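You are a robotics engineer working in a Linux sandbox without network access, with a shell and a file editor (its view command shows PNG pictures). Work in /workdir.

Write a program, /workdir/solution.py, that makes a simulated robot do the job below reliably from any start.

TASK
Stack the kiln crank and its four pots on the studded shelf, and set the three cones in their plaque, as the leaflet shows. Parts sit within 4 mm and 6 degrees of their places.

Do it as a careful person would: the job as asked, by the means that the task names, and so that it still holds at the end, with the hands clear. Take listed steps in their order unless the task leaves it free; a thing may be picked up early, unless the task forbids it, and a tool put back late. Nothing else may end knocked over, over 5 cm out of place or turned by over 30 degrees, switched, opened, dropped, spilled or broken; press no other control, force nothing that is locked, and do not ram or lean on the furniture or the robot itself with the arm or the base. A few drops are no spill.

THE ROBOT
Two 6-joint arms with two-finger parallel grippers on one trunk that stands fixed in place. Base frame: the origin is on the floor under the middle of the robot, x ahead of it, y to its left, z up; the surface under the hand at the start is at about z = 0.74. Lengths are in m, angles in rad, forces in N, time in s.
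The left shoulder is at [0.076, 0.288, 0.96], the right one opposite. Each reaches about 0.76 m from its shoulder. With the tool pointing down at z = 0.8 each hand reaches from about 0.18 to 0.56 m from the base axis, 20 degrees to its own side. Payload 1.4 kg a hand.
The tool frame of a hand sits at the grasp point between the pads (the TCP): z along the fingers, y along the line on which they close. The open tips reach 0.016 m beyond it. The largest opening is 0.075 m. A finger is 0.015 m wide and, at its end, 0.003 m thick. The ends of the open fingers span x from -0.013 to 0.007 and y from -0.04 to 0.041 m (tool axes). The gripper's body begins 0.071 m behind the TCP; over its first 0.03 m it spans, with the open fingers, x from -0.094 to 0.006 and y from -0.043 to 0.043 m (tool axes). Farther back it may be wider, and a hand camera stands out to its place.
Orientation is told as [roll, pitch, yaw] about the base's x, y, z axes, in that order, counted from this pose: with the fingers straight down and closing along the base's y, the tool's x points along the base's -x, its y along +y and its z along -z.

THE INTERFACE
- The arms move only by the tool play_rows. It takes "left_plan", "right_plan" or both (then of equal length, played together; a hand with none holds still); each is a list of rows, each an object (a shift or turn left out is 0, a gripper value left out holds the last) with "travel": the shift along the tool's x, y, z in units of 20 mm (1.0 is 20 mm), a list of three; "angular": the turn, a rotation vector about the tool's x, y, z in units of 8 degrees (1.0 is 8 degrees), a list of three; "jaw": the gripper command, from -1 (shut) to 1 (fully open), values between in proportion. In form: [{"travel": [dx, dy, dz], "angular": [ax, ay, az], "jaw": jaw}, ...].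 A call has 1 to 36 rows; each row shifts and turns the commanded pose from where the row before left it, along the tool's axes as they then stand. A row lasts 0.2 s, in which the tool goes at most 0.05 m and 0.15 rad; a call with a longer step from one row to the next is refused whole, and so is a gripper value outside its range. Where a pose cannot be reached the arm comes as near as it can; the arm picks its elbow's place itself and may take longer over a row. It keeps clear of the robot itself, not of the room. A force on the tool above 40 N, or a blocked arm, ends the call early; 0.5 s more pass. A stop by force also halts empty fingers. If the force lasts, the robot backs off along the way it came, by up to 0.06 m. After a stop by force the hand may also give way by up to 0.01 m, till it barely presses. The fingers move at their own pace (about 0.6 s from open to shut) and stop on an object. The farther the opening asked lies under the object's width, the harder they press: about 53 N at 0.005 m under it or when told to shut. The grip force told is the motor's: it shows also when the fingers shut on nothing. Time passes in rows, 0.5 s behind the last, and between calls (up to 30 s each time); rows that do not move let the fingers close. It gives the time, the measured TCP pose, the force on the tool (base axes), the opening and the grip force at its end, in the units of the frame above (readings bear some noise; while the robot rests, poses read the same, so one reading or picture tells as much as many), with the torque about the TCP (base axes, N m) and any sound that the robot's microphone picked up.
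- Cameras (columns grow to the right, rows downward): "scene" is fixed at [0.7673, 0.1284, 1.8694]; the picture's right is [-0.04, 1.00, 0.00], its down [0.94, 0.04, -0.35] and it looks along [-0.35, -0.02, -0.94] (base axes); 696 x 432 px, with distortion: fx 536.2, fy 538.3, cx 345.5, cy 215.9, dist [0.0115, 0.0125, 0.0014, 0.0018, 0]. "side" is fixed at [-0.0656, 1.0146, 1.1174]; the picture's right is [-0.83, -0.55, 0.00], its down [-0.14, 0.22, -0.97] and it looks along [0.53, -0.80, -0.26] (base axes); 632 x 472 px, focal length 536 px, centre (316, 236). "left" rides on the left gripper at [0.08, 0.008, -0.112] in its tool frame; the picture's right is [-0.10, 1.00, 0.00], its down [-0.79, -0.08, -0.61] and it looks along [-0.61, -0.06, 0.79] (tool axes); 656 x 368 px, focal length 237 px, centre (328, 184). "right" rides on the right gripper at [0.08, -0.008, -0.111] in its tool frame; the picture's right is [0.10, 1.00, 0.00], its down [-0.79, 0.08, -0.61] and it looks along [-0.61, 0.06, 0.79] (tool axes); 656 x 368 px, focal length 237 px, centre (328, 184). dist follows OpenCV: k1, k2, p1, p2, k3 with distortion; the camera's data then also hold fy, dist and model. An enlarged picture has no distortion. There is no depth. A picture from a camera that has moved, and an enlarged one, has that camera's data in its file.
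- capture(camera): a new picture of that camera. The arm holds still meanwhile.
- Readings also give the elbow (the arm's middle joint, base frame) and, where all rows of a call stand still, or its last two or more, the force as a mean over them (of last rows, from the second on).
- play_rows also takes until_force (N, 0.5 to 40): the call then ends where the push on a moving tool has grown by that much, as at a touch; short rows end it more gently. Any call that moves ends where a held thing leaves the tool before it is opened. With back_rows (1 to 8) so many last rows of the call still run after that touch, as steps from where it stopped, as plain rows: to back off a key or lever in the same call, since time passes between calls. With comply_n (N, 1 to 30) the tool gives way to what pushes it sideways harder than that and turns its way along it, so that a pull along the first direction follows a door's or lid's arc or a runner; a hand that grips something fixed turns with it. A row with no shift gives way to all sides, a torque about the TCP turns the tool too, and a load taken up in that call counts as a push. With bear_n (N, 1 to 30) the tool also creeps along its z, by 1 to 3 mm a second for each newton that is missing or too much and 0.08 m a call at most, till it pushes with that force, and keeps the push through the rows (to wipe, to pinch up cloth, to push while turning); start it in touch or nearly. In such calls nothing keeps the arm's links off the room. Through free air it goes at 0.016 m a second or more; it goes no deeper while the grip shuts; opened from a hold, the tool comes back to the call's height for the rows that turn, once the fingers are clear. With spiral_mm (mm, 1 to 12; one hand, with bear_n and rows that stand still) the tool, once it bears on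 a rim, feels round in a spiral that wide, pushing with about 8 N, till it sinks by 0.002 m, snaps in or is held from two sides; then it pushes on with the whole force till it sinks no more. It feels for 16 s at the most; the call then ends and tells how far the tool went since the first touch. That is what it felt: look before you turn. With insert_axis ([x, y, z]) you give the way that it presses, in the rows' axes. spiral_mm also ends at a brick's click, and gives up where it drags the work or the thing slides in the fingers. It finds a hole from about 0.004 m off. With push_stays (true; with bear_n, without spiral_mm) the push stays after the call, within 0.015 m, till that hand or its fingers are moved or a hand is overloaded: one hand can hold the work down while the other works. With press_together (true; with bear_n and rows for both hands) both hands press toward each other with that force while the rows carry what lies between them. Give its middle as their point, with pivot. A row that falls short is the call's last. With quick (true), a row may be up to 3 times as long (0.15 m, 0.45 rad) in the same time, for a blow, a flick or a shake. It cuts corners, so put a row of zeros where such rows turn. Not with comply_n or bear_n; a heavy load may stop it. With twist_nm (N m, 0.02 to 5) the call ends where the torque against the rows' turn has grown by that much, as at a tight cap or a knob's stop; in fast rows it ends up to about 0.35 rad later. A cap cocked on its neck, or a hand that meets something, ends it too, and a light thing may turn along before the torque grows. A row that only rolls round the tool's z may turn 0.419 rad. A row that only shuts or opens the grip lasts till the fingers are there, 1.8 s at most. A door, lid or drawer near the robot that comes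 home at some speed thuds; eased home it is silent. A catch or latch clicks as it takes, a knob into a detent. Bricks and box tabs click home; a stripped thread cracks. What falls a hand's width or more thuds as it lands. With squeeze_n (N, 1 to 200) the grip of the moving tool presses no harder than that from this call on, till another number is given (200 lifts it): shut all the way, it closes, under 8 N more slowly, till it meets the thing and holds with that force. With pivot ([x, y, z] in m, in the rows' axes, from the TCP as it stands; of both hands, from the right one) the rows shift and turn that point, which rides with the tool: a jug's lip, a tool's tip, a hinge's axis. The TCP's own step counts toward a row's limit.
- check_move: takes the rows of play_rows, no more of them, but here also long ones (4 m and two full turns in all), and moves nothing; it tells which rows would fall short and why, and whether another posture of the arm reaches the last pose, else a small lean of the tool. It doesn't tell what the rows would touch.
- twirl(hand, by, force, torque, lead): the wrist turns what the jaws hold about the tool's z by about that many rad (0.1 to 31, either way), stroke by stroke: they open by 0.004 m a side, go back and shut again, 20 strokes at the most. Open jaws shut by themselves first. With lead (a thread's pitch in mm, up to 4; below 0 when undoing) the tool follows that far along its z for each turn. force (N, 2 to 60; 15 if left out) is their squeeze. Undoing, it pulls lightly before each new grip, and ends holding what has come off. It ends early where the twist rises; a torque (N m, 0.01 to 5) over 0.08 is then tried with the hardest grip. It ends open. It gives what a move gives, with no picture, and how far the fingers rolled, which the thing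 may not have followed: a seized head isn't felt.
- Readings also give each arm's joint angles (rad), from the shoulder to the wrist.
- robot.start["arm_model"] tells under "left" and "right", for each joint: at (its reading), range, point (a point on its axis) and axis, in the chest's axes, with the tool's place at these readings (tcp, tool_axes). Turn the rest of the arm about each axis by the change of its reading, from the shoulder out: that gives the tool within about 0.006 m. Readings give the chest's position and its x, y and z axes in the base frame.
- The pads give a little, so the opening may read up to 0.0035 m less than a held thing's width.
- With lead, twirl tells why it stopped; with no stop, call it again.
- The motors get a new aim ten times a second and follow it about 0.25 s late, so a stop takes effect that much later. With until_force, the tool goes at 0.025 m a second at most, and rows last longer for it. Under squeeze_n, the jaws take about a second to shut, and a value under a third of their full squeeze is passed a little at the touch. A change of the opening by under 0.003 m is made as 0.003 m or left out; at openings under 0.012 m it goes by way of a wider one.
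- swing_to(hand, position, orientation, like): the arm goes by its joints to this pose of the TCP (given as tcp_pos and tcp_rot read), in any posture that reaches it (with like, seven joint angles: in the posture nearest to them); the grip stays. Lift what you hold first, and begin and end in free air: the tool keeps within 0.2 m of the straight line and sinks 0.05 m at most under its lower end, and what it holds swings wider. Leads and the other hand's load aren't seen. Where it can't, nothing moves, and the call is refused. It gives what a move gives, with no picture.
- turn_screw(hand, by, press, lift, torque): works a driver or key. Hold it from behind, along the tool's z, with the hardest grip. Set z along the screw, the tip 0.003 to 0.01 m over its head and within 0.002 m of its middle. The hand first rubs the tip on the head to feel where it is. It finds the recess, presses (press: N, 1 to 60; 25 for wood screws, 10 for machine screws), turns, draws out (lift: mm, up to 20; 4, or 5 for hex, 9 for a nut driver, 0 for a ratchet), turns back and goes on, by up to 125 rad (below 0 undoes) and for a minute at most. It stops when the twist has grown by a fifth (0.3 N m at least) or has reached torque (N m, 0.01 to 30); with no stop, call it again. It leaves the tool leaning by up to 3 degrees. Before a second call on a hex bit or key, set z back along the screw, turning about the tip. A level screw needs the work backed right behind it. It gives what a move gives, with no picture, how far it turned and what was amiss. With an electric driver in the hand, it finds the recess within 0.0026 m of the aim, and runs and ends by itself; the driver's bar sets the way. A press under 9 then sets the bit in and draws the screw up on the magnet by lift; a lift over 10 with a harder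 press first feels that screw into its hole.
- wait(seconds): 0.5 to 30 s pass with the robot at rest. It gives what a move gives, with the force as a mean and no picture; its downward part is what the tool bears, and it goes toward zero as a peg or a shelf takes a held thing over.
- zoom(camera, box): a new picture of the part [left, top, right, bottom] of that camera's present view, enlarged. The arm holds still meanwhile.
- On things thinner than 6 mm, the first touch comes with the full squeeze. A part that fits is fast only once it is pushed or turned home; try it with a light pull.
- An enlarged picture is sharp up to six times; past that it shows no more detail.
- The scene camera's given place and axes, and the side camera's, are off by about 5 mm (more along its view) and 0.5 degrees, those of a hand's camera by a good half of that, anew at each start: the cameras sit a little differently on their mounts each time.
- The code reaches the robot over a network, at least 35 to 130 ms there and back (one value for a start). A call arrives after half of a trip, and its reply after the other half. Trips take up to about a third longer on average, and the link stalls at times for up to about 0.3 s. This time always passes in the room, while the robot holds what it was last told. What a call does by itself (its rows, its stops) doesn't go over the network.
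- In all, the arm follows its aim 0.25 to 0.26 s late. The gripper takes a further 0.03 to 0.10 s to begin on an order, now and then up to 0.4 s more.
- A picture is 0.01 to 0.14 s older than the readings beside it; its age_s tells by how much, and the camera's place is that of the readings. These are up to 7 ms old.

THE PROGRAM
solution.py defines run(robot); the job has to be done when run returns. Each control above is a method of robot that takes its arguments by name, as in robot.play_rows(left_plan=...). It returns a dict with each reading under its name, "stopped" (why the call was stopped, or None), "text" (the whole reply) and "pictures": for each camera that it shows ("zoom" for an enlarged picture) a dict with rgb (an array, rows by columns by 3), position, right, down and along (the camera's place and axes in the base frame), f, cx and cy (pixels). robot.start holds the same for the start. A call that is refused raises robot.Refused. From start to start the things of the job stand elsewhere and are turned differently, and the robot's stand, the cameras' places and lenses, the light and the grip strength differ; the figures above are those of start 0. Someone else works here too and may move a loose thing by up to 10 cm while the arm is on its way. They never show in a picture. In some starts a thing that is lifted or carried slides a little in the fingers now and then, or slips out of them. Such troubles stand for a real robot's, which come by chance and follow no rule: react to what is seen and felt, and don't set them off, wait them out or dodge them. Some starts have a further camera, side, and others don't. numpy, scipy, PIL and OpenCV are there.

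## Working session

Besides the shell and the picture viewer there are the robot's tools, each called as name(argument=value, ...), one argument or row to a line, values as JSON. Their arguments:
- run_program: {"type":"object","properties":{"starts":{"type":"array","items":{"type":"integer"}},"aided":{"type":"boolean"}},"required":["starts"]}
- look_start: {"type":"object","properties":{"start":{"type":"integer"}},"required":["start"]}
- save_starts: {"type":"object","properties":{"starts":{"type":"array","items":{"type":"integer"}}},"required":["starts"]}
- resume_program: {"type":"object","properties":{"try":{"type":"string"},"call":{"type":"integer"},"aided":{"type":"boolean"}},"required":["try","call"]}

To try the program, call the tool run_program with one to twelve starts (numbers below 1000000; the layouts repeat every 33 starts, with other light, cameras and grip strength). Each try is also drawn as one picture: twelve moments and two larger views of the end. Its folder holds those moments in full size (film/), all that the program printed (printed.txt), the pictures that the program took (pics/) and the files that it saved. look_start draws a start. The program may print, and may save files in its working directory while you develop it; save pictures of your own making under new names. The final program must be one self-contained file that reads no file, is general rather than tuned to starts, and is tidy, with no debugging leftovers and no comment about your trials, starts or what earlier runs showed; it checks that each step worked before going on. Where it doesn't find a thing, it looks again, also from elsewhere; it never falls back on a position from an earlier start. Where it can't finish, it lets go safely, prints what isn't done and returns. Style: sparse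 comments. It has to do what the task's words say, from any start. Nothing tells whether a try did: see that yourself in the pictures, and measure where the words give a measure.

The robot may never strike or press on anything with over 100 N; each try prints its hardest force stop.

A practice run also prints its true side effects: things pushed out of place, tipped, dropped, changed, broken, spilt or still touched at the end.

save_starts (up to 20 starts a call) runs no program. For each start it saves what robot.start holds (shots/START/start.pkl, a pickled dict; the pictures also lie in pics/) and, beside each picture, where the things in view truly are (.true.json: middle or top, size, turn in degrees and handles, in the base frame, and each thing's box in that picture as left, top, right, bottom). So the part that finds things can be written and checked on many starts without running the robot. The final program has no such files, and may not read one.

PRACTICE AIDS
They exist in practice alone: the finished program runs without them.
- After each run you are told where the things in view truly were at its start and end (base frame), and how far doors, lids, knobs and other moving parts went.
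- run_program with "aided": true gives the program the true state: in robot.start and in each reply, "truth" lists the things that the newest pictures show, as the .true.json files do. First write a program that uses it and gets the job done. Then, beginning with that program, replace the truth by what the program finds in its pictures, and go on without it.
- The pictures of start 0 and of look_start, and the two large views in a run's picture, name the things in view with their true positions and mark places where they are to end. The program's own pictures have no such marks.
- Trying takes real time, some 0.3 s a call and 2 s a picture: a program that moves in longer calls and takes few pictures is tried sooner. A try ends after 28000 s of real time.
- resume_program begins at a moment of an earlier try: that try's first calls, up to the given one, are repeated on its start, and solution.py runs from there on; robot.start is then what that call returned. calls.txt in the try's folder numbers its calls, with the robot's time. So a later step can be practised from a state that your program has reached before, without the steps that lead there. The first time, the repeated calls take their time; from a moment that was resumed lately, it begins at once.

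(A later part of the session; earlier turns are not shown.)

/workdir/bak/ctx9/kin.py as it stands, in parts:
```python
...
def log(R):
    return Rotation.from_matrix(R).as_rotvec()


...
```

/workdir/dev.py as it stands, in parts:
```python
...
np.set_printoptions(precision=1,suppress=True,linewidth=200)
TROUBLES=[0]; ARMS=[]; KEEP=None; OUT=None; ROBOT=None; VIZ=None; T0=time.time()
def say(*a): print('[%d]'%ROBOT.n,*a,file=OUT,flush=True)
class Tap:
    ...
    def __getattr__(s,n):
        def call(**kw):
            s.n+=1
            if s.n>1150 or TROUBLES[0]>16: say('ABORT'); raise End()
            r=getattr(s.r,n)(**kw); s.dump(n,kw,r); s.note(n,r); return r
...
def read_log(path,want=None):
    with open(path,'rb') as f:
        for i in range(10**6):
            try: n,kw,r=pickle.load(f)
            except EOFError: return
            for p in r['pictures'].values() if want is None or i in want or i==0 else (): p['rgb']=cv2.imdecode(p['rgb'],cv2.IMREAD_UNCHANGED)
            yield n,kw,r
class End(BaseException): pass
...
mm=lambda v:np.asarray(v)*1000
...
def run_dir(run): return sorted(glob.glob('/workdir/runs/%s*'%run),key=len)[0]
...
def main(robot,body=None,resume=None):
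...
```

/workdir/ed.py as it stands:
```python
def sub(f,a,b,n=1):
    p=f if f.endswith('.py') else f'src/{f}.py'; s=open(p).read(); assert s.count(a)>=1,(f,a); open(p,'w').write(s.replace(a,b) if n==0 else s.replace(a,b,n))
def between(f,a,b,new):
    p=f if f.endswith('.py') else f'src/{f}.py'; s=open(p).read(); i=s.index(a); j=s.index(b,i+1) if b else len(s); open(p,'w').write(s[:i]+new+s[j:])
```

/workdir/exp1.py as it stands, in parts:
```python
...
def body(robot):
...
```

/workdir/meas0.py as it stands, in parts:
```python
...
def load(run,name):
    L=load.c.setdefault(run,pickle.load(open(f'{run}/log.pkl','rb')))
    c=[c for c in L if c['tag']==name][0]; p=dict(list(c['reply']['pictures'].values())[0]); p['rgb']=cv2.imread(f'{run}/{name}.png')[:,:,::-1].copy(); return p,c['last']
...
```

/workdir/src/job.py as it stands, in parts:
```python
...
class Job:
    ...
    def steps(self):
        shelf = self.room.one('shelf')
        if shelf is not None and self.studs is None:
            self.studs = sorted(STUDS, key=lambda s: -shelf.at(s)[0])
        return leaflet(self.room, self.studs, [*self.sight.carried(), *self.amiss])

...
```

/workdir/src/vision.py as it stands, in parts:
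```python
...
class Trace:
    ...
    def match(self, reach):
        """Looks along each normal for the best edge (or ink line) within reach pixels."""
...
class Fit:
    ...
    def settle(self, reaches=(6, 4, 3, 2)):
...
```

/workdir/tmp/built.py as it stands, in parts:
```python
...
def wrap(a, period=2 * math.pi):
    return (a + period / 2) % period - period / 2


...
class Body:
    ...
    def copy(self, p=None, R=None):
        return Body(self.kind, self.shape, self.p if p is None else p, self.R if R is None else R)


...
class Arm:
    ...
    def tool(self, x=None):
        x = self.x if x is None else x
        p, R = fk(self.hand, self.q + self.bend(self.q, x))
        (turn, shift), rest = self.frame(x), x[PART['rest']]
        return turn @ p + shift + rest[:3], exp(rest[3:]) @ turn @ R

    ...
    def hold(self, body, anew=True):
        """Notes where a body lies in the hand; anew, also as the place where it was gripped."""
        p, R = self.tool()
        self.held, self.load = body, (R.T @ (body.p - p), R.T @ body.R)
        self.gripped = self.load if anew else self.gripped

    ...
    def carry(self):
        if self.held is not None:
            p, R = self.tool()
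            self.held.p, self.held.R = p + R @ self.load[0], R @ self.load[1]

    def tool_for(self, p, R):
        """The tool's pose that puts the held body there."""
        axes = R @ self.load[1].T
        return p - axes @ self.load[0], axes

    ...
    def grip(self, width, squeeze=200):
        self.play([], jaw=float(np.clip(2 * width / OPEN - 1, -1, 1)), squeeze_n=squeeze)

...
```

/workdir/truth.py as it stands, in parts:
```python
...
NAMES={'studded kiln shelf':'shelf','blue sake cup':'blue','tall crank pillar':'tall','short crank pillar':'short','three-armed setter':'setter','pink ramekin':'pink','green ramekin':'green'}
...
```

View /workdir/tmp/m.png

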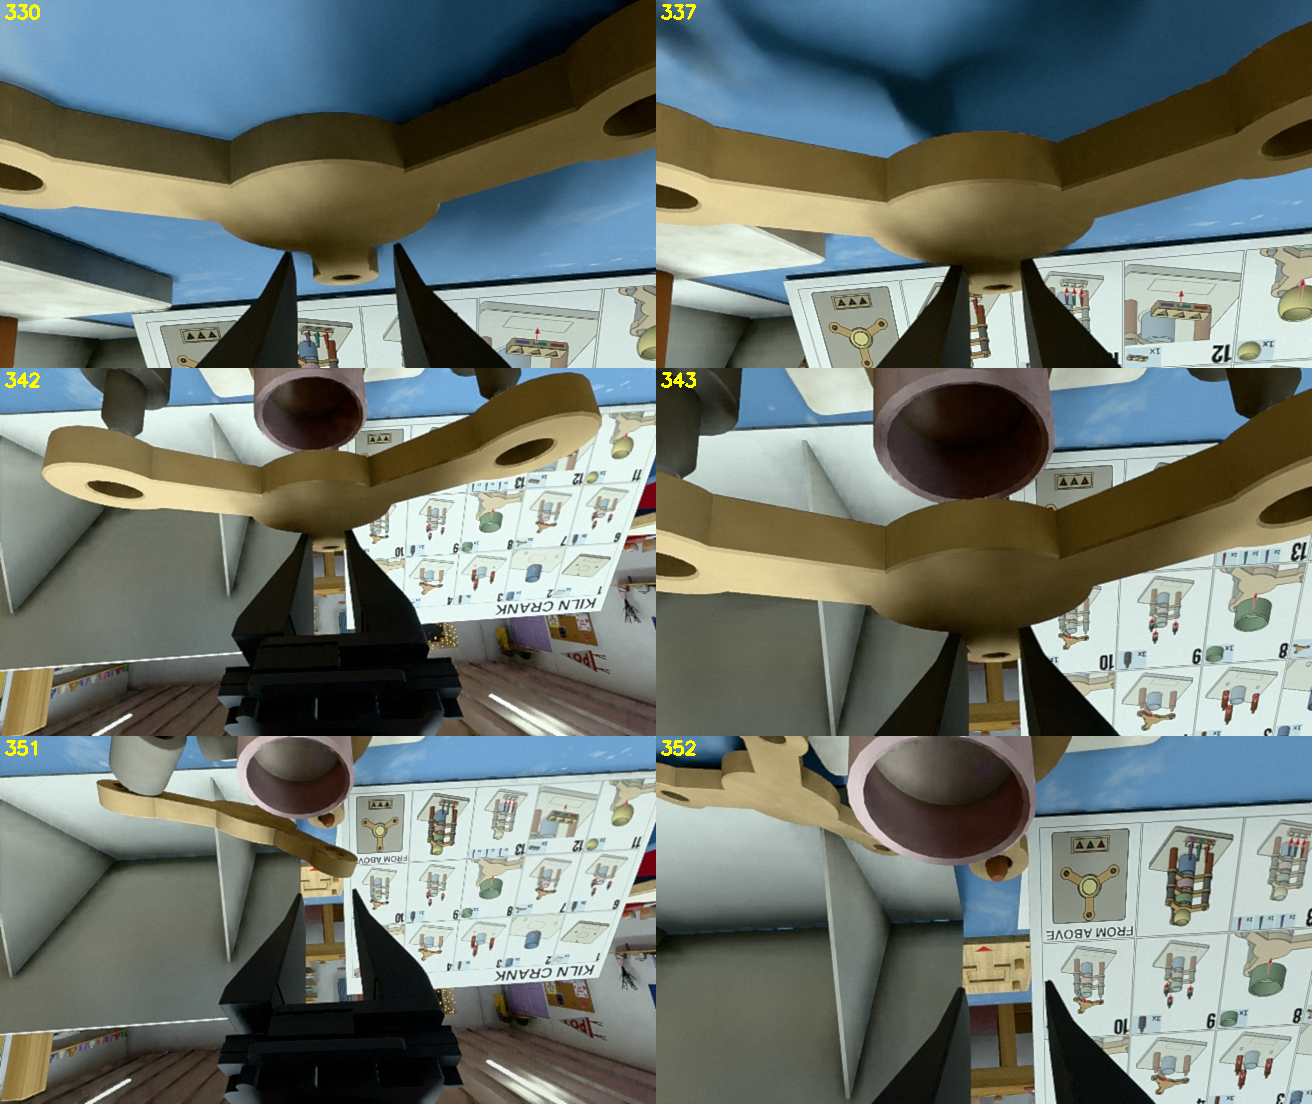

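```bash
cd /workdir && ls -d runs/019* runs/02[0-2]*; for r in runs/019* runs/02[0-2]*; do echo $r $(cat $r/base.txt) $(grep -c EXP $r/out.txt); grep "EXP" $r/out.txt | grep -E "EXPLODED|(pi|sh|ta)[0-9]{3}:" | sed 's/  */ /g' | cut -c1-170 | head -12; done; cat rattle.py
```

```text
runs/019_start4
runs/020_start4
runs/021_start4
runs/022_start4
runs/019_start4
runs/020_start4 018_start4 311 26
[294] EXP 23 hover off [1. 1.4] F [ 4. -0.1 -0.7] jump [ 2.3 -1.5 -0.6] | down t[1, 1, -9]z893 | open ta801:2/3 ta801:1/18 pi853:4/-3 sh868:5/28 sh868:2/19 top[5, 3, 3]z8
runs/021_start4 018_start4 311 14
[45] EXP grip ta801:0/-4 pi853:2/2 sh868:1/-4 top[-2, 2, 2]z884 sh868:0/-4
[81] EXP grip ta801:2/0 sh868:2/-19 sh868:2/-17 top[-3, -1, 1]z884 sh868:1/-8
[117] EXP grip sh868:2/0 top[-3, -1, 0]z884
[126] EXP 9 hard off [-2.6 1.1] F [3. 0.4 5.2] jump [-1.1 -0.4 -5.1] | down ta801:2/0 sh868:1/3 t[1, 1, -10]z894 | open ta801:1/-14 ta801:2/-1 pi853:9/-7 sh868:2/54 sh868
[126] EXPLODED
runs/022_start4 018_start4 311 60
[33] EXP 1 cage off [-2.9 2.7] jump [-0.7 -0.4 2.3] | pre sh868:2/-9 sh868:1/3 top[-3, 2, 1]z884 sh868:2/-3 | open top[0, -1, -1]z885
[71] EXP 4 cage off [-3.9 -0.7] jump [-2.9 0.1 -3.8] | pre sh868:2/0 top[-3, -2, 0]z884 | open top[0, 0, 0]z884
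[110] EXP 7 cage off [-1.9 -3.5] jump [ 0.9 -0.4 1.2] | pre top[-2, -3, 0]z884 | open sh868:1/6 sh868:1/16 top[2, 1, 0]z884
[136] EXP 9 cage off [-3.7 1.6] jump [-1.4 1.5 -0.3] | pre sh868:2/-1 sh868:2/-1 top[-4, 0, 0]z884 sh868:2/-1 | open top[0, -1, 0]z884
[175] EXP 12 cage off [-3.5 -2. ] jump [-0.4 0.9 2.2] | pre top[-2, -2, 1]z884 | open ta801:0/-51 ta801:2/-3 ta801:1/8 pi853:7/10 sh868:1/-88 sh868:1/6 top[2, -1, -1]z885
[214] EXP 15 cage off [-0.6 -4. ] jump [-1. 0.4 -1.5] | pre sh868:2/-1 top[0, -4, 0]z884 | open top[0, 1, 0]z884
[240] EXP 17 cage off [-4. 0.2] jump [-0.8 -0.4 -1.4] | pre sh868:2/0 sh868:2/0 top[-4, -1, 1]z884 sh868:2/0 | open top[1, 0, -1]z885
[253] EXP 18 cage off [ 2.8 -2.9] jump [ 1.7 -1.7 2.3] | pre sh868:2/0 top[3, -2, 1]z884 | open top[0, 0, -1]z885
[292] EXP 21 slow off [4. 0.5] jump [ 1.8 -0.4 -1.2] | pre sh868:2/0 top[3, 1, 0]z884 | open top[-1, 0, 0]z884
[331] EXP 24 slow off [2.1 3.4] jump [ 1.5 1.4 -2.7] | pre ta801:1/-7 ta801:1/-3 pi853:6/2 sh868:1/-4 sh868:1/3 top[0, 3, 3]z884 sh868:2/15 | open top[2, 0, -3]z887
[344] EXP 25 slow off [-3.8 -1.1] jump [-0.6 -0.3 -1.3] | pre sh868:2/1 top[-3, -1, 0]z884 sh868:2/0 | open top[0, 0, 0]z884
[383] EXP 28 slow off [-1.5 -3.7] jump [ 0.7 -1.4 0.7] | pre pi853:4/1 top[-1, -2, 0]z884 | open ta801:1/12 ta801:1/25 pi853:13/21 sh868:1/19 sh868:1/45 top[0, -1, 0]z884
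# spins of placed pillars (truth) as a sign of rattling, per step
import sys,re,numpy as np; from dev import read_log,run_dir; from truth import NAMES
from kin import *
for run in sys.argv[1:]:
    txt=open(run_dir(run)+'/out.txt').read().split('\n')
    picks=[(int(m[1]),m[2],m[3],m[4]) for m in (re.match(r'\[(\d+)\] PICK (\w+) (\w).*tilt (\d+)',l) for l in txt) if m]
    seen=[]; ev={}; rel={}; prev=None
    for i,(n,kw,r) in enumerate(read_log(run_dir(run)+'/log.pkl',())):
        doing=([p for p in picks if p[0]<i] or [(0,'','','')])[-1]
        if n=='play_rows':
            h='left' if 'left_plan' in kw else 'right'
            if kw.get('squeeze_n')==200 and prev and prev[h+'_finger_force']>5: rel[doing]=(i,(np.array(r[h+'_tcp_pos'])-prev[h+'_tcp_pos'])*1000,prev[h+'_force'])
            prev=r
        if not r['pictures']: continue
        for t in r.get('truth') or []:
            k=NAMES.get(t['name']); c=np.array(t['centre'])*1000
            if k not in('tall','short') or min(abs(c[2]-z) for z in(801,868,920))>1.5: continue
            s=next((s for s in seen if np.linalg.norm(s[0]-c)<6),None)
            if s is None: seen.append([c,t['yaw'],i]); continue
            d=abs((t['yaw']-s[1]+180)%360-180)
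            if d>2.5 and s[2]>=doing[0]-2: ev.setdefault(doing,[]).append('%d:%d'%((801,868,920).index(min((801,868,920),key=lambda z:abs(z-c[2]))),d))
            s[:]=c,t['yaw'],i
    for p in picks:
        if p in rel and (p[1]=='setter' or len(ev.get(p,[]))>1): print(run[4:],p,'jump',rel[p][1].round(1),'F',rel[p][2],' '.join(ev.get(p,[])[:9]))cat: runs/019_start4/base.txt: No such file or directory
grep: runs/019_start4/out.txt: No such file or directory
grep: runs/019_start4/out.txt: No such file or directory
```

```bash
cd /workdir && python - <<'EOF'
from dev import read_log; from truth import NAMES; import numpy as np
for i,(n,kw,r) in enumerate(read_log('runs/024_start16/log.pkl',())):
    if 343<=i<=353:
        print(i,n,r.get('time'),[(NAMES[t['name']][:2],(np.array(t['centre'])*1000).round().astype(int).tolist(),t['yaw']) for t in r.get('truth') or [] if t['centre'][2]>0.8 and NAMES[t['name']]=='setter'], r.get('left_force'), r.get('left_tcp_pos'), r.get('left_width'))
    if i==349: print(r['text'][:900]); print({k:v for k,v in r['truth'][3].items()})
    if i>353: break
EOF
python rattle.py 024_start{11,12,14,15,16,17,18,20,21,22} 023_start4 023_start13 | awk 'NF>13' | sed 's/  */ /g' | cut -c1-170
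```

```text
343 zoom None [('se', [578, 163, 913], -85.0), ('se', [550, 174, 832], 34.0)] None None None
344 play_rows 533.2 [('se', [578, 162, 908], -85.0), ('se', [550, 174, 832], 34.0)] [-0.1, -0.5, -1.0] [0.5978, 0.1641, 0.9137] 0.0213
345 play_rows 534.6 [('se', [577, 161, 899], -85.0), ('se', [550, 174, 832], 34.0)] [-5.7, 1.0, -1.8] [0.5974, 0.1658, 0.9044] 0.0213
346 play_rows 535.5 [('se', [578, 162, 897], -85.0), ('se', [550, 174, 832], 34.0)] [1.6, 0.0, -1.7] [0.5975, 0.1665, 0.9038] 0.0213
347 play_rows 537.1 [('se', [577, 162, 886], -85.0), ('se', [550, 174, 832], 34.0)] [0.1, 0.3, -0.4] [0.5969, 0.166, 0.892] 0.0213
348 play_rows 538.0 [('se', [577, 162, 884], -85.0), ('se', [550, 174, 832], 34.0)] [-2.1, 0.1, 0.7] [0.5962, 0.1648, 0.8902] 0.0213
349 play_rows 539.0 [('se', [577, 160, 885], -87.0), ('se', [550, 174, 832], 33.0)] [-1.2, 0.0, 0.5] [0.598, 0.1656, 0.8898] 0.0312
time: 539.0
left_tcp_pos: [0.598, 0.1656, 0.8898]
left_tcp_rot: [0.017, -0.684, 0.098]
left_force: [-1.2, 0.0, 0.5]
left_mean force: [-0.85, 0.47, 0.42]
left_wrist_torque: [-0.02, -0.01, 0.04]
left_width: 0.0312
left_finger_force: 0.0
left_joint angles: [0.3, 0.74, 0.0, 1.267, 0.496, 1.834, 0.316]
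left_elbow: [0.2491, 0.242, 1.155]
right_tcp_pos: [0.0476, -0.6808, 1.0421]
right_tcp_rot: [-0.012, -0.604, -1.59]
right_force: [0.4, -1.1, 0.6]
right_mean force: [-0.22, 0.16, -0.15]
right_wrist_torque: [-0.03, 0.03, 0.02]
right_width: 0.0645
right_finger_force: 0.2
right_joint angles: [-1.6, 0.045, 0.0, 1.602, 0.89, 1.576, -0.009]
right_elbow: [0.0591, -0.332, 1.224]
left joints allow a turn about the tool's z of: [2.443, -1.745]
chest position: [0.0, -0.0001, 0.9602]
chest axes: [[1.0, 0.0, 0.0], [0.0, 1.0, 0.0], [0.0, 0.0, 1.0]]
{'name': 'tall crank pillar', 'centre': [0.529, 0.095, 0.801], 'size': [0.025, 0.025, 0.09], 'yaw': 66.0, 'tilt': 0, 'foot_top_z': [0.756, 0.846]}
350 play_rows 540.5 [('se', [633, 118, 840], -99.0), ('se', [549, 177, 833], 36.0)] [-5.8, 1.2, -0.9] [0.5977, 0.1659, 0.9209] 0.0312
351 capture None [('se', [641, 103, 808], -102.0), ('se', [550, 174, 833], 33.0)] None None None
352 zoom None [('se', [550, 175, 832], 34.0)] None None None
353 capture None [('se', [550, 175, 832], 34.0)] None None None
start11 (333, 'setter', 'l', '35') jump [-0.8 -0.6 0. ] F [5.0, -0.4, 4.3] 
start12 (155, 'setter', 'l', '10') jump [ 0.2 -0.1 -2.7] F [-2.0, 0.8, 0.0] 
start12 (325, 'setter', 'l', '20') jump [-0.1 0. 0. ] F [-0.7, 0.9, 2.0] 
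start14 (409, 'setter', 'l', '35') jump [0.1 0.3 0. ] F [0.2, 0.1, 1.4] 
start15 (299, 'setter', 'l', '20') jump [-0.6 1.2 -2. ] F [1.5, 0.5, 2.6] 
start15 (465, 'setter', 'l', '41') jump [ 0.1 -1. -1.3] F [-5.2, 2.1, -0.3] 
start16 (322, 'setter', 'l', '41') jump [ 1.8 0.8 -0.4] F [-2.1, 0.1, 0.7] 0:47 0:20 0:36 0:5
start17 (296, 'setter', 'r', '35') jump [ 0. 0.5 -0.7] F [-3.2, -2.6, 0.1] 
start18 (538, 'setter', 'l', '50') jump [ 0. -0.1 0.2] F [-2.4, -0.2, 1.0] 
start20 (149, 'setter', 'l', '10') jump [ 0.6 -1. -1.4] F [-3.9, 0.3, 1.7] 
start20 (325, 'setter', 'l', '20') jump [ 1.3 -0.5 -1.1] F [0.9, 0.0, 1.3] 
start21 (192, 'setter', 'l', '28') jump [ 0. -0.4 0.3] F [-0.2, 0.9, 2.2] 
start21 (579, 'setter', 'l', '50') jump [ 0. -0.1 0.2] F [-4.7, 1.6, -0.4] 
start22 (298, 'setter', 'l', '10') jump [ 0.1 0.2 -1.3] F [-2.1, 0.9, 1.0] 
```

```bash
cd /workdir && cat > stk.py <<'EOF'
# stk.py RUN a b: true stack parts call by call (changes only)
import sys; from dev import read_log,run_dir; from truth import NAMES; import numpy as np
run=sys.argv[1]; a,b=map(int,sys.argv[2:4]); last=None
for i,(n,kw,r) in enumerate(read_log(run_dir(run)+'/log.pkl',())):
    if i>b: break
    if i<a or not r.get('truth'): continue
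    s=' '.join('%s%s/%d%s'%(NAMES[t['name']][:2],','.join('%d'%round(v*1000) for v in t['centre']),t['yaw'],'t%d'%t['tilt'] if t['tilt'] else '') for t in r['truth'] if t['centre'][2]>0.795)
    if s!=last: print(i,r.get('time',''),s)
    last=s
EOF
python stk.py 024_start16 343 351; python stk.py 018_start13 312 322;  python stk.py 018_start4 318 345
```

```text
343  ta632,166,801/25 ta529,96,801/60 ta520,220,801/-125 pi563,160,853/-99 sh520,220,868/102 se578,163,913/-85t1 sh633,166,868/-126 sh529,96,868/152 se550,174,832/34
344 533.2 ta632,166,801/25 ta529,96,801/60 ta520,220,801/-125 pi563,160,853/-99 sh520,220,868/102 se578,162,908/-85t1 sh633,166,868/-126 sh529,96,868/152 se550,174,832/34
345 534.6 ta632,166,801/25 ta529,96,801/60 ta520,220,801/-125 pi563,160,853/-99 sh520,220,868/102 se577,161,899/-85t1 sh633,166,868/-126 sh529,96,868/152 se550,174,832/34
346 535.5 ta632,166,801/25 ta529,96,801/60 ta520,220,801/-125 pi563,160,853/-99 sh520,220,868/102t1 se578,162,897/-85t1 sh633,166,868/-126 sh529,96,868/152 se550,174,832/34
347 537.1 ta632,166,801/25 ta529,96,801/60 ta520,220,801/-125 pi563,160,853/-99 sh519,220,868/102 se577,162,886/-85 sh632,166,868/-126 sh529,96,868/152 se550,174,832/34
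348 538.0 ta632,166,801/25 ta529,96,801/60 ta520,220,801/-125 pi563,160,853/-99 sh519,220,868/102t1 se577,162,884/-85 sh632,166,868/-126t1 sh529,96,868/152 se550,174,832/34
349 539.0 ta632,164,801/13 ta529,95,801/66 ta521,219,801/-134t1 pi561,152,853/-111 sh521,219,869/138t2 se577,160,885/-87t1 sh632,163,868/177 sh528,95,868/121t1 se550,174,832/33
350 540.5 ta632,168,801/-21t2 ta531,96,801/68t1 ta519,219,801/-145t2 pi561,152,854/-100 se633,118,840/-99t45 sh563,74,854/56t85 se549,177,833/36
351  ta633,163,801/-22t2 ta529,96,802/80t1 ta520,220,801/-161t1 pi560,149,856/-101t4 se641,103,808/-102t52 sh565,67,825/-3t142 se550,174,833/33t1
312 538.2 ta611,100,801/-119 ta716,33,801/-144 ta605,-23,801/-35 se662,35,832/-93 pi646,35,853/107 sh605,-23,868/-75 sh612,100,868/167 sh717,33,868/60 se662,40,904/-92t2
314  ta611,100,801/-119 ta716,33,801/-144 ta605,-23,801/-35 se662,35,832/-93 pi646,35,853/107 sh605,-23,868/-75 sh612,100,868/167 sh717,33,868/60 se662,39,904/-92t2
315 541.3 ta611,100,801/-119 ta716,33,801/-144 ta605,-23,801/-35 se662,35,832/-93 pi646,35,853/107 sh605,-23,868/-75 sh612,100,868/167 sh717,33,868/60 se664,35,912/-93t1
318 544.4 ta611,100,801/-119 ta716,33,801/-144 ta605,-23,801/-35 se662,35,832/-93 pi646,35,853/107 sh605,-23,868/-75 sh612,100,868/167 sh717,33,868/60 se664,35,907/-93t1
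319 545.6 ta611,100,801/-119 ta716,33,801/-144 ta605,-23,801/-35 se662,35,832/-93 pi646,35,853/107 sh605,-24,868/-75t1 sh612,100,868/167 sh717,33,868/60 se663,34,899/-93
320 546.9 ta611,100,801/-119 ta716,33,801/-144 ta605,-23,801/-35 se662,35,832/-93 pi646,35,853/107 sh605,-24,868/-75t1 sh612,100,868/167 sh717,33,868/60 se663,34,895/-93
321 548.3 ta611,100,801/-119 ta716,33,801/-144 ta605,-24,801/-35 se662,35,832/-93 pi646,35,853/108 sh606,-24,868/-75t1 sh612,100,868/167 sh717,33,868/60 se663,34,884/-93
322 549.4 ta611,100,801/-115 ta715,32,801/-150 ta605,-24,801/-22 se661,35,832/-94 pi646,33,853/114 sh610,-25,870/-3t10 sh618,99,870/163t12 se671,32,875/-94t12
318  ta619,201,801/66 ta512,263,801/11 ta511,138,801/136 se539,216,832/30 pi547,200,853/163 sh618,200,868/-112 sh512,263,868/58 se537,186,911/150t1 sh511,139,868/-147
319 517.1 ta619,201,801/66 ta512,263,801/11 ta511,138,801/136 se539,216,832/30 pi547,200,853/163 sh618,200,868/-112 sh512,263,868/58 se538,184,908/150t1 sh511,139,868/-147
320 518.3 ta619,201,801/66 ta512,263,801/11 ta511,138,801/136 se539,216,832/30 pi547,200,853/163 sh618,200,868/-112 sh512,263,868/58 se537,185,898/150t1 sh511,138,868/-147
321 519.3 ta619,201,801/66 ta512,263,801/11 ta511,138,801/136 se539,216,832/30 pi547,200,853/163 sh618,200,868/-112 sh512,263,868/58 se539,184,899/150t1 sh511,138,868/-147
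322 520.9 ta619,201,801/66 ta512,263,801/11 ta511,138,801/136 se539,216,832/30 pi547,200,853/163 sh619,200,868/-112 sh512,263,868/58 se539,184,885/150t1 sh511,138,868/-147t1
323 521.9 ta618,200,801/66 ta511,262,801/9 ta511,138,801/128 se537,215,832/30 pi565,204,853/174 sh618,200,868/-68 sh511,263,868/130 se537,185,884/149 sh510,138,868/168
```

```bash
cd /workdir && python - <<'EOF'
from ed import *
sub('dev.py',"if s.n>1150 or TROUBLES[0]>16:","if s.n>LIMIT[0] or TROUBLES[0]>LIMIT[1]:")
sub('dev.py',"TROUBLES=[0];","LIMIT=[1400,24]; TROUBLES=[0];")
EOF
cat > exp6.py <<'EOF'
# repeated set-downs of a setter, watched through the live truth
import sys; sys.path.insert(0,'/workdir')
import dev; from dev import *
from truth import NAMES
def state(robot):
    return [(NAMES[t['name']],np.array(t['centre'])*1000,t['yaw'],t['tilt']) for t in robot.truth]
def change(A,B):
    ta=sh=pot=0
    for (k,c,y,t),(k2,c2,y2,t2) in zip(A,B):
        if c[2]<780: continue
        dy=abs((y2-y+180)%360-180)
        if k=='tall': ta+=dy
        if k=='short': sh+=dy
        if k in('pink','green'): pot+=np.linalg.norm(c2-c)
    return int(ta),int(sh),round(pot)
def tilts(S): return ''.join('%d'%min(t,9) for k,c,y,t in S if k=='short' and c[2]>800)
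def trials(job,arm,robot,plan,seed,act):
    rng=np.random.default_rng(seed); body=arm.held; goal=[g for g,p in job.steps() if p is None][0]
    R=rz(body.yaw-wrap(body.yaw-goal.yaw,2*math.pi/3)); z0=goal.p[2]*1000+6
    robot.capture(camera='scene')
    top=lambda S:max((s for s in S if s[0]=='setter'),key=lambda s:s[1][2])
    home=None
    for n,v in enumerate(plan):
        off=np.r_[rng.normal(0,v.get('off',0.0004),2),0]
        over=lambda h:arm.tool_for(goal.p+off+h*UP,R)
        S0=state(robot); arm.bearing=True
        arm.shift(*over(0.009),gain=0.45); arm.settle(*over(0.009),0.001,0.0015,arm.load[0],tries=2); S1=state(robot)
        note=act(v,arm,robot,over,rng)
        S2=state(robot); p0=arm.tool()[0]; e=body.p-goal.p; F=arm.force
        v.get('open',lambda arm,robot:arm.grip(0.031))(arm,robot); arm.bearing=False
        S3=state(robot); jump=arm.tool()[0]-p0
        c=change(S2,S3); bad=c[0]>4 or c[2]>2; more=''
        if bad:
            for k in range(4):
                Sa=state(robot)
                if v.get('catch',True) and k==0: arm.grip(0,20)
                else: robot.wait(seconds=0.5)
                more+=' %s'%(change(Sa,state(robot)),)
        say('EXP',n,v['name'],'RATTLE' if bad else '','e',mm(e),'z %d t%d'%(top(S2)[1][2]-z0,top(S2)[3]),'pil',tilts(S2),'snap',(top(S3)[1]-top(S2)[1]).round().astype(int),'jump',mm(jump),'Fz',F[2],'lift',change(S0,S1),'down',change(S1,S2),'open',c,more,note or '')
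        S=state(robot)
        if abs(top(S)[1][2]-z0)>3 or sum(k=='short' and c[2]>800 for k,c,y,t in S)%3: say('EXPLODED'); break
        if arm.width>0.025:
            arm.settle(*arm.tool_for(goal.p,R),0.001,0.0015,tries=2); arm.grip(0,10)
        arm.grip(0,45); c=change(S,state(robot))
        if c[0]>4 or c[2]>2: say('EXP grip RATTLE',c)
        body.p,body.R=goal.p.copy(),R.copy(); at=arm.load; arm.hold(body); arm.load=(arm.load[0]*[1,0,1]+at[0]*[0,1,0],at[1]); arm.carry()
    raise End()
def basic(v,arm,robot,over,rng):
    d=v['d']
    arm.shift(*over(max(d,0)),pace=0.15,gain=0)
    if v.get('unload',d<=0): arm.bearing=False; arm.shift(*over(d),pace=0.15,gain=0)
def run(robot,resume,plan,seed=0,act=basic,level=0.878):
    box={}; dev.LIMIT[0]=10**5
    if not hasattr(Arm,'shift0'): Arm.shift0=Arm.shift; Job.place0=Job.place
    def shift(arm,p,R,pace=0.4,**k):
        if pace==0.15 and not box.get('on') and arm.held is not None and arm.held.kind=='setter' and 0<arm.held.p[2]-level<0.04:
            box['on']=1; trials(box['job'],arm,dev.ROBOT,plan,seed,act)
        return Arm.shift0(arm,p,R,pace,**k)
    Arm.shift=shift
    def place(job,*a): box['job']=job; return Job.place0(job,*a)
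    Job.place=place
    dev.main(robot,resume=resume)
EOF
ls runs/024_start16/snap | sed -n 20,28p | tr '\n' ' '
cat > solution.py <<'EOF'
import sys; sys.path.insert(0,'/workdir')
import exp6
V=[dict(name='P2',d=-0.002),dict(name='P0',d=0.0),dict(name='H1',d=0.001),dict(name='H3',d=0.003),dict(name='P5',d=-0.005)]
def run(robot): exp6.run(robot,('024_start16',337),V*30)
EOF
```

```text
0307.pkl 0322.pkl 0337.pkl 0356.pkl 0373.pkl 0415.pkl 0449.pkl 0482.pkl 0495.pkl 
```

resume_program(
  try="024_start16",
  call=337,
  aided=true,
)

```text
start 16: the program ran to its end; ended at 1708 s after 1045 calls; force stops 0; side effects: crank setter is still touched; picture: runs/025_start16/film.png
truly, at the start (base frame, m): studded kiln shelf middle [0.539, 0.159, 0.752], turned -86.0 degrees; blue sake cup middle [0.592, -0.324, 0.768], turned -123.0 degrees; tall crank pillar middle [0.527, 0.021, 0.785], turned 6.0 degrees; tall crank pillar middle [0.305, -0.072, 0.785], turned 27.0 degrees; tall crank pillar middle [0.473, -0.138, 0.785], turned 172.0 degrees; three-armed setter middle [0.412, 0.365, 0.746], turned -89.0 degrees; pink ramekin middle [0.445, -0.324, 0.755], turned -88.0 degrees; short crank pillar middle [0.568, -0.059, 0.77], turned 37.0 degrees; short crank pillar middle [0.474, -0.072, 0.77], turned 68.0 degrees; short crank pillar middle [0.379, -0.298, 0.77], turned 119.0 degrees; three-armed setter middle [0.568, 0.363, 0.746], turned -92.0 degrees; green ramekin middle [0.457, -0.215, 0.755], turned 21.0 degrees; short crank pillar middle [0.608, -0.119, 0.77], turned -34.0 degrees; short crank pillar middle [0.327, -0.259, 0.77], turned -175.0 degrees; short crank pillar middle [0.334, 0.081, 0.77], turned 103.0 degrees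; three-armed setter middle [0.428, 0.565, 0.746], turned 154.0 degrees
truly, at the end (base frame, m): studded kiln shelf middle [0.538, 0.159, 0.752], turned -86.0 degrees; blue sake cup middle [0.559, 0.161, 0.784], turned -104.0 degrees; tall crank pillar middle [0.633, 0.166, 0.801], turned -22.0 degrees; tall crank pillar middle [0.529, 0.096, 0.801], turned 64.0 degrees; tall crank pillar middle [0.521, 0.22, 0.801], turned -135.0 degrees; three-armed setter middle [0.412, 0.365, 0.746], turned -89.0 degrees; pink ramekin middle [0.565, 0.215, 0.783], turned -36.0 degrees; short crank pillar middle [0.568, -0.059, 0.77], turned 37.0 degrees; short crank pillar middle [0.516, 0.212, 0.87], turned 12.0 degrees; short crank pillar middle [0.379, -0.298, 0.77], turned 119.0 degrees; three-armed setter middle [0.578, 0.156, 0.879], turned -78.0 degrees; green ramekin middle [0.457, -0.215, 0.755], turned 21.0 degrees; short crank pillar middle [0.608, -0.119, 0.77], turned -34.0 degrees; short crank pillar middle [0.631, 0.166, 0.869], turned -109.0 degrees; short crank pillar middle [0.591, -0.043, 0.752], turned -102.0 degrees; three-armed setter middle [0.55, 0.175, 0.832], turned 35.0 degrees
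dev abort
```

```bash
cd /workdir; cat > ex6.sh <<'EOF'
#!/bin/bash
grep EXP runs/$1*/out.txt | sed 's/  */ /g; s/\[ /[/g; s/^\[[0-9]*\] EXP //; s/(0, 0, 0)/0/g' | cut -c1-170
EOF
chmod +x ex6.sh; ./ex6.sh 025 | awk '{n[$2]++} /RATTLE/{r[$2]++} END{for(k in n) print k,n[k],r[k]}'; ./ex6.sh 025 | head -22; ./ex6.sh 025 | grep -E "RATTLE|EXPL"; ./ex6.sh 025 | tail -4
```

```text
P2 27 2
P5 26 2
H1 26 4
H3 26 3
EXPLODED 1 
P0 27 3
0 P2 e [-0.4 -1.2 -1. ] z 0 t0 pil 000 snap [0 0 0] jump [0. 0. 0.2] Fz 2.4 lift 0 down 0 open 0 
1 P0 e [-0.4 -0.6 -0.1] z 0 t0 pil 000 snap [0 0 0] jump [0.1 0.1 -0.5] Fz 0.1 lift 0 down (0, 0, 1) open (0, 0, 1) 
2 H1 e [-0.4 0.1 1.6] z 2 t0 pil 100 snap [1 0 -2] jump [0.7 -0.4 0.8] Fz -1.5 lift 0 down 0 open 0 
3 H3 e [0.7 0.3 6.2] z 6 t0 pil 000 snap [0 0 -6] jump [3.3 -0.9 2.2] Fz -0.1 lift 0 down 0 open 0 
4 P5 e [-0.6 -0.7 -0.3] z 0 t0 pil 000 snap [0 0 0] jump [-0.1 -0.5 -0. ] Fz 2.4 lift 0 down 0 open 0 
5 P2 RATTLE e [0.5 0.3 1.4] z 2 t2 pil 120 snap [3 -1 -2] jump [-0.3 0.7 -0.7] Fz 0.8 lift 0 down (5, 11, 2) open (15, 53, 2) 0 0 0 0 
6 P0 e [0.5 -0.4 1. ] z 0 t0 pil 000 snap [0 0 0] jump [-1.2 0.3 -2.5] Fz 1.4 lift 0 down 0 open 0 
7 H1 e [-0.9 -0.2 3.3] z 3 t0 pil 000 snap [1 0 -3] jump [2.9 -0.4 1.5] Fz 0.2 lift 0 down 0 open 0 
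8 H3 RATTLE e [-0.1 -0.5 5.5] z 5 t0 pil 000 snap [-1 -1 -3] jump [0.7 -0.5 0.3] Fz -1.5 lift 0 down 0 open (18, 90, 6) (18, 146, 18) 0 0 0 
9 P5 e [0.4 0.3 0.1] z 3 t2 pil 000 snap [0 0 -3] jump [-0.5 0. -3.6] Fz 2.8 lift (0, 0, 1) down (0, 1, 0) open 0 
10 P2 e [0. 0.4 -0.3] z 0 t0 pil 000 snap [0 0 0] jump [0.2 -0.1 0.2] Fz 0.4 lift 0 down 0 open 0 
11 P0 e [-0.3 0.3 0.3] z 0 t0 pil 000 snap [0 0 0] jump [0. 0.1 0. ] Fz -0.9 lift 0 down 0 open 0 
12 H1 e [0.9 0.2 3.7] z 3 t0 pil 000 snap [0 0 -3] jump [1.7 -0.3 2. ] Fz -0.9 lift 0 down 0 open 0 
13 H3 e [0.8 -0.7 5.3] z 5 t0 pil 000 snap [0 0 -5] jump [2.8 -0.4 0.1] Fz -1.5 lift 0 down 0 open 0 
14 P5 e [1. -0.5 -0. ] z 0 t0 pil 000 snap [0 1 0] jump [-0.3 -0.3 -0.7] Fz 2.4 lift 0 down 0 open 0 
15 P2 e [-1.1 -0.6 0.5] z 0 t0 pil 000 snap [0 0 0] jump [-0.2 0.1 -1.6] Fz 2.5 lift 0 down (0, 12, 4) open 0 
16 P0 e [-0.3 -0.2 1. ] z 1 t1 pil 000 snap [0 0 -1] jump [1.1 -0.3 -0.2] Fz 0.7 lift 0 down 0 open 0 
17 H1 e [-0.4 0.6 2.1] z 1 t0 pil 000 snap [0 0 -1] jump [2.9 -1.1 1.4] Fz -0.9 lift 0 down 0 open 0 
18 H3 e [0.2 -1. 6.3] z 6 t0 pil 000 snap [0 0 -6] jump [2.2 -0.5 3.3] Fz -1.8 lift 0 down 0 open 0 
19 P5 e [1.4 1.2 0.3] z 0 t0 pil 000 snap [0 0 0] jump [-0.1 -0.2 -1.5] Fz 2.9 lift 0 down 0 open 0 
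20 P2 e [-1.3 0.9 -0.5] z 0 t0 pil 000 snap [0 0 0] jump [0. 0.1 0. ] Fz -0.3 lift 0 down (0, 1, 0) open 0 
21 P0 e [-0. 0.9 0.3] z 0 t0 pil 000 snap [0 0 0] jump [0.1 -0.6 0.2] Fz 0.3 lift 0 down 0 open 0 
5 P2 RATTLE e [0.5 0.3 1.4] z 2 t2 pil 120 snap [3 -1 -2] jump [-0.3 0.7 -0.7] Fz 0.8 lift 0 down (5, 11, 2) open (15, 53, 2) 0 0 0 0 
8 H3 RATTLE e [-0.1 -0.5 5.5] z 5 t0 pil 000 snap [-1 -1 -3] jump [0.7 -0.5 0.3] Fz -1.5 lift 0 down 0 open (18, 90, 6) (18, 146, 18) 0 0 0 
26 P0 RATTLE e [2.3 -0.1 0.7] z 3 t2 pil 122 snap [-2 -1 -3] jump [-0.5 -0.6 -0.4] Fz -0.2 lift 0 down (15, 33, 3) open (14, 37, 0) 0 0 0 0 
34 P5 RATTLE e [0.5 -1.1 -0.1] z 0 t0 pil 001 snap [0 -1 2] jump [-0.1 0.6 -2.8] Fz 3.3 lift 0 down 0 open (11, 24, 6) (21, 126, 9) 0 0 0 
37 H1 RATTLE e [0.6 -0.4 2.5] z 2 t0 pil 000 snap [0 0 -2] jump [0. -0.6 -1.8] Fz -2.0 lift 0 down 0 open (24, 84, 74) (0, 0, 13) 0 0 0 
39 P5 RATTLE e [3.4 0.3 -0.2] z 1 t1 pil 112 snap [-1 1 1] jump [-0.9 0.2 -2. ] Fz 2.7 lift 0 down (1, 17, 0) open (27, 55, 0) (47, 31, 0) 0 (1, 0, 0) 0 
42 H1 RATTLE e [-0.6 -0.2 1.2] z 1 t0 pil 211 snap [-1 0 1] jump [3.1 -0.3 3.2] Fz -2.3 lift 0 down 0 open (27, 87, 0) (41, 95, 0) 0 0 0 
90 P2 RATTLE e [0.6 -1.9 -0.1] z 0 t1 pil 010 snap [-11 3 6] jump [0.8 0.1 0.7] Fz 1.8 lift 0 down (15, 49, 0) open (29, 146, 0) (9, 48, 0) 0 0 0 
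91 P0 RATTLE e [1.1 -0.3 1.2] z 1 t1 pil 011 snap [-5 1 5] jump [0.4 -0.4 -0.2] Fz 0.7 lift 0 down 0 open (21, 97, 0) (14, 73, 0) 0 0 0 
97 H1 RATTLE e [-0.2 1.2 4.1] z 4 t0 pil 000 snap [-1 -2 -4] jump [-0.1 -1.3 -2.5] Fz -1.5 lift 0 down 0 open (38, 95, 0) 0 0 0 0 
103 H3 RATTLE e [-0.8 -0.9 4.9] z 5 t0 pil 000 snap [0 0 -5] jump [-0.8 0.1 -2.4] Fz -1.4 lift 0 down 0 open (10, 7, 0) 0 0 0 0 
112 H1 RATTLE e [0.1 -0.1 4.9] z 4 t0 pil 000 snap [0 -1 -4] jump [-0.4 0.4 -2. ] Fz -1.1 lift 0 down 0 open (45, 75, 0) (63, 113, 0) 0 0 0 
128 H3 RATTLE e [-0.1 -0.7 6. ] z 6 t0 pil 000 snap [2 -2 -4] jump [0.8 0.3 0.2] Fz -0.6 lift 0 down 0 open (28, 83, 0) (0, 5, 0) 0 0 0 
131 P0 RATTLE e [-0.4 -0.3 0.4] z 2 t2 pil 129 snap [-5 -5 -7] jump [-0.1 0. -0.7] Fz -0.7 lift (0, 1, 0) down 0 open (43, 103, 0) (0, 1, 0) 0 0 0 
[1045] EXPLODED
129 P5 e [0. -0.1 0. ] z 2 t2 pil 139 snap [-1 0 0] jump [-0. 0.8 -2.4] Fz 0.8 lift (0, 2, 0) down (0, 1, 0) open (0, 1, 0) 
130 P2 e [0. -0.4 -0.2] z 2 t2 pil 249 snap [-2 0 0] jump [-0. 0.1 -0.7] Fz 1.6 lift 0 down 0 open (0, 1, 0) 
131 P0 RATTLE e [-0.4 -0.3 0.4] z 2 t2 pil 129 snap [-5 -5 -7] jump [-0.1 0. -0.7] Fz -0.7 lift (0, 1, 0) down 0 open (43, 103, 0) (0, 1, 0) 0 0 0 
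[1045] EXPLODED
```

```bash
cd /workdir && cat > ex6.py <<'EOF'
import sys,re,subprocess,collections,numpy as np
rows=[]
for run in sys.argv[1:]:
  for l in subprocess.run(['./ex6.sh',run],capture_output=True,text=True).stdout.split('\n'):
    m=re.match(r'(\d+) (\w+) (RATTLE )?e \[(.*?)\] z (-?\d+) t(\d+) pil (\d+) snap \[(.*?)\] jump \[(.*?)\] Fz (\S+) lift (.*) down (.*?) open (.*)',l)
    if m: rows.append(dict(n=int(m[1]),v=m[2],bad=bool(m[3]),e=np.array(m[4].split(),float),z=int(m[5]),t=int(m[6]),pil=m[7],snap=np.array(m[8].split(),float),jump=np.array(m[9].split(),float),down=m[12],open=m[13]))
def tab(name,f):
    c=collections.defaultdict(lambda:[0,0])
    for r in rows: k=f(r); c[k][0]+=r['bad']; c[k][1]+=1
    print(name,'; '.join('%s: %d/%d'%(k,*c[k]) for k in sorted(c)))
tab('variant',lambda r:r['v'])
tab('contact, max tilt',lambda r:(r['v'][0],min(max(map(int,r['pil'])),3)))
tab('z',lambda r:(r['v'][0],r['z']))
tab('lateral e',lambda r:(r['v'][0],round(np.hypot(*r['e'][:2])*2)/2))
tab('tilt',lambda r:(r['v'][0],r['t']))
print('down events',[(r['n'],r['v'],r['down'],r['e'][:2].tolist()) for r in rows if r['down']!='0' and sum(eval(r['down']))>5])
EOF
python ex6.py 025; ./ex6.sh 025 | sed -n 84,100p
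```

```text
variant H1: 4/26; H3: 3/26; P0: 3/27; P2: 2/27; P5: 2/26
contact, max tilt ('H', 0): 6/46; ('H', 1): 0/5; ('H', 2): 1/1; ('P', 0): 0/67; ('P', 1): 3/7; ('P', 2): 3/3; ('P', 3): 1/3
z ('H', 1): 1/3; ('H', 2): 1/6; ('H', 3): 0/11; ('H', 4): 2/11; ('H', 5): 2/13; ('H', 6): 1/7; ('H', 7): 0/1; ('P', 0): 2/64; ('P', 1): 2/8; ('P', 2): 2/5; ('P', 3): 1/2; ('P', 5): 0/1
lateral e ('H', 0.0): 1/7; ('H', 0.5): 4/26; ('H', 1.0): 2/16; ('H', 1.5): 0/3; ('P', 0.0): 0/4; ('P', 0.5): 2/36; ('P', 1.0): 2/22; ('P', 1.5): 0/13; ('P', 2.0): 1/3; ('P', 2.5): 1/1; ('P', 3.5): 1/1
tilt ('H', 0): 7/46; ('H', 1): 0/5; ('H', 2): 0/1; ('P', 0): 1/64; ('P', 1): 3/9; ('P', 2): 3/6; ('P', 4): 0/1
down events [(5, 'P2', '(5, 11, 2)', [0.5, 0.3]), (15, 'P2', '(0, 12, 4)', [-1.1, -0.6]), (26, 'P0', '(15, 33, 3)', [2.3, -0.1]), (39, 'P5', '(1, 17, 0)', [3.4, 0.3]), (40, 'P2', '(7, 5, 0)', [0.1, -1.2]), (45, 'P2', '(2, 14, 0)', [-0.6, -0.1]), (61, 'P0', '(3, 7, 0)', [-0.0, -1.4]), (65, 'P2', '(12, 12, 0)', [0.3, -0.2]), (90, 'P2', '(15, 49, 0)', [0.6, -1.9]), (114, 'P5', '(8, 57, 0)', [-0.4, -1.0])]
83 H3 e [-0.3 -0.5 4.9] z 4 t0 pil 000 snap [0 0 -4] jump [2.8 -1.2 1.4] Fz -0.6 lift 0 down 0 open 0 
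84 P5 e [-0.1 0.6 -0.2] z 0 t0 pil 000 snap [0 0 0] jump [0.7 -0.2 -1.1] Fz 2.2 lift (0, 1, 0) down (0, 1, 0) open 0 
85 P2 e [1.3 -0. 7.4] z 5 t4 pil 000 snap [0 0 -5] jump [-1.8 0.4 -5.6] Fz 4.6 lift (0, 1, 0) down (0, 1, 0) open (0, 1, 0) 
86 P0 e [-0. 0.3 0.4] z 0 t0 pil 000 snap [0 0 0] jump [0. -0.1 0.2] Fz -0.5 lift 0 down (0, 1, 0) open 0 
87 H1 e [0.2 -0.2 3.4] z 3 t0 pil 000 snap [0 0 -3] jump [3.2 -0.2 3.3] Fz -0.9 lift 0 down (0, 1, 0) open 0 
88 H3 e [-0.6 0.6 6.4] z 6 t0 pil 000 snap [0 -1 -6] jump [2.9 -1.1 1.5] Fz -1.5 lift 0 down 0 open 0 
89 P5 e [-0.5 -0.1 -0.2] z 0 t0 pil 000 snap [0 0 0] jump [-0. 0.3 -2.9] Fz 3.5 lift (0, 2, 0) down 0 open 0 
90 P2 RATTLE e [0.6 -1.9 -0.1] z 0 t1 pil 010 snap [-11 3 6] jump [0.8 0.1 0.7] Fz 1.8 lift 0 down (15, 49, 0) open (29, 146, 0) (9, 48, 0) 0 0 0 
91 P0 RATTLE e [1.1 -0.3 1.2] z 1 t1 pil 011 snap [-5 1 5] jump [0.4 -0.4 -0.2] Fz 0.7 lift 0 down 0 open (21, 97, 0) (14, 73, 0) 0 0 0 
92 H1 e [-0. 0.2 4.3] z 5 t0 pil 000 snap [0 0 -5] jump [3.3 0.4 3. ] Fz -0.2 lift 0 down (0, 1, 0) open 0 
93 H3 e [-1. 0.5 3.9] z 4 t0 pil 000 snap [0 0 -4] jump [2.2 -0.6 2.7] Fz -1.0 lift 0 down 0 open 0 
94 P5 e [-0.6 0.4 -0.8] z 0 t0 pil 000 snap [0 1 0] jump [0.3 -0.4 -3.3] Fz 3.2 lift 0 down 0 open 0 
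95 P2 e [-0.6 -1.1 0.4] z 1 t1 pil 000 snap [0 0 -1] jump [-0.5 0.6 -1. ] Fz 1.7 lift 0 down (0, 3, 0) open 0 
96 P0 e [0.3 -0.1 0.1] z 0 t0 pil 000 snap [0 0 0] jump [-0. 0. 0.1] Fz -1.1 lift 0 down 0 open 0 
97 H1 RATTLE e [-0.2 1.2 4.1] z 4 t0 pil 000 snap [-1 -2 -4] jump [-0.1 -1.3 -2.5] Fz -1.5 lift 0 down 0 open (38, 95, 0) 0 0 0 0 
98 H3 e [-0.9 -0. 4.8] z 5 t0 pil 000 snap [1 -1 -5] jump [2.9 -0.3 -0.1] Fz -0.7 lift (0, 1, 0) down 0 open 0 
99 P5 e [0.9 -0. 0.1] z 0 t0 pil 000 snap [0 0 0] jump [-0.7 0.3 -2.7] Fz 3.4 lift 0 down 0 open 0 
```

```bash
cd /workdir && tail -1 runs/025*/out.txt; ls -la --time-style=full-iso runs/025_start16 | cut -c30-; grep EXP runs/022_start4/out.txt | awk '{print $4}' | sort | uniq -c; python - <<'EOF'
from dev import read_log; from truth import NAMES; import numpy as np
# trials 34 and 91: call by call
import re
L=[(int(m[1]),int(m[2])) for m in (re.match(r'\[(\d+)\] EXP (\d+) ',l) for l in open('runs/025_start16/out.txt')) if m]
d=dict((b,a) for a,b in L); print(d[33],d[34],d[90],d[91])
EOF
```

```text
[1045] took 2498s

4096 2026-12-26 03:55:27.203411980 +0000 .
4096 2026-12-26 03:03:32.635411980 +0000 ..
  15 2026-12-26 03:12:32.477367455 +0000 base.txt
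0529 1970-01-01 00:00:00.000000000 +0000 calls.txt
4096 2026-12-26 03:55:26.847411980 +0000 film
4524 1970-01-01 00:00:00.000000000 +0000 film.png
7101 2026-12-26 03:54:10.756641846 +0000 log.pkl
2279 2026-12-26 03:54:10.756641846 +0000 out.txt
4096 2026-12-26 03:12:48.207029722 +0000 pics
  10 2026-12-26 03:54:10.756641846 +0000 printed.txt
4096 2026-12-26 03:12:32.477367455 +0000 snap
 235 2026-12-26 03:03:32.641436831 +0000 solution.py
     20 cage
     20 press
     20 slow
265 276 707 718
```

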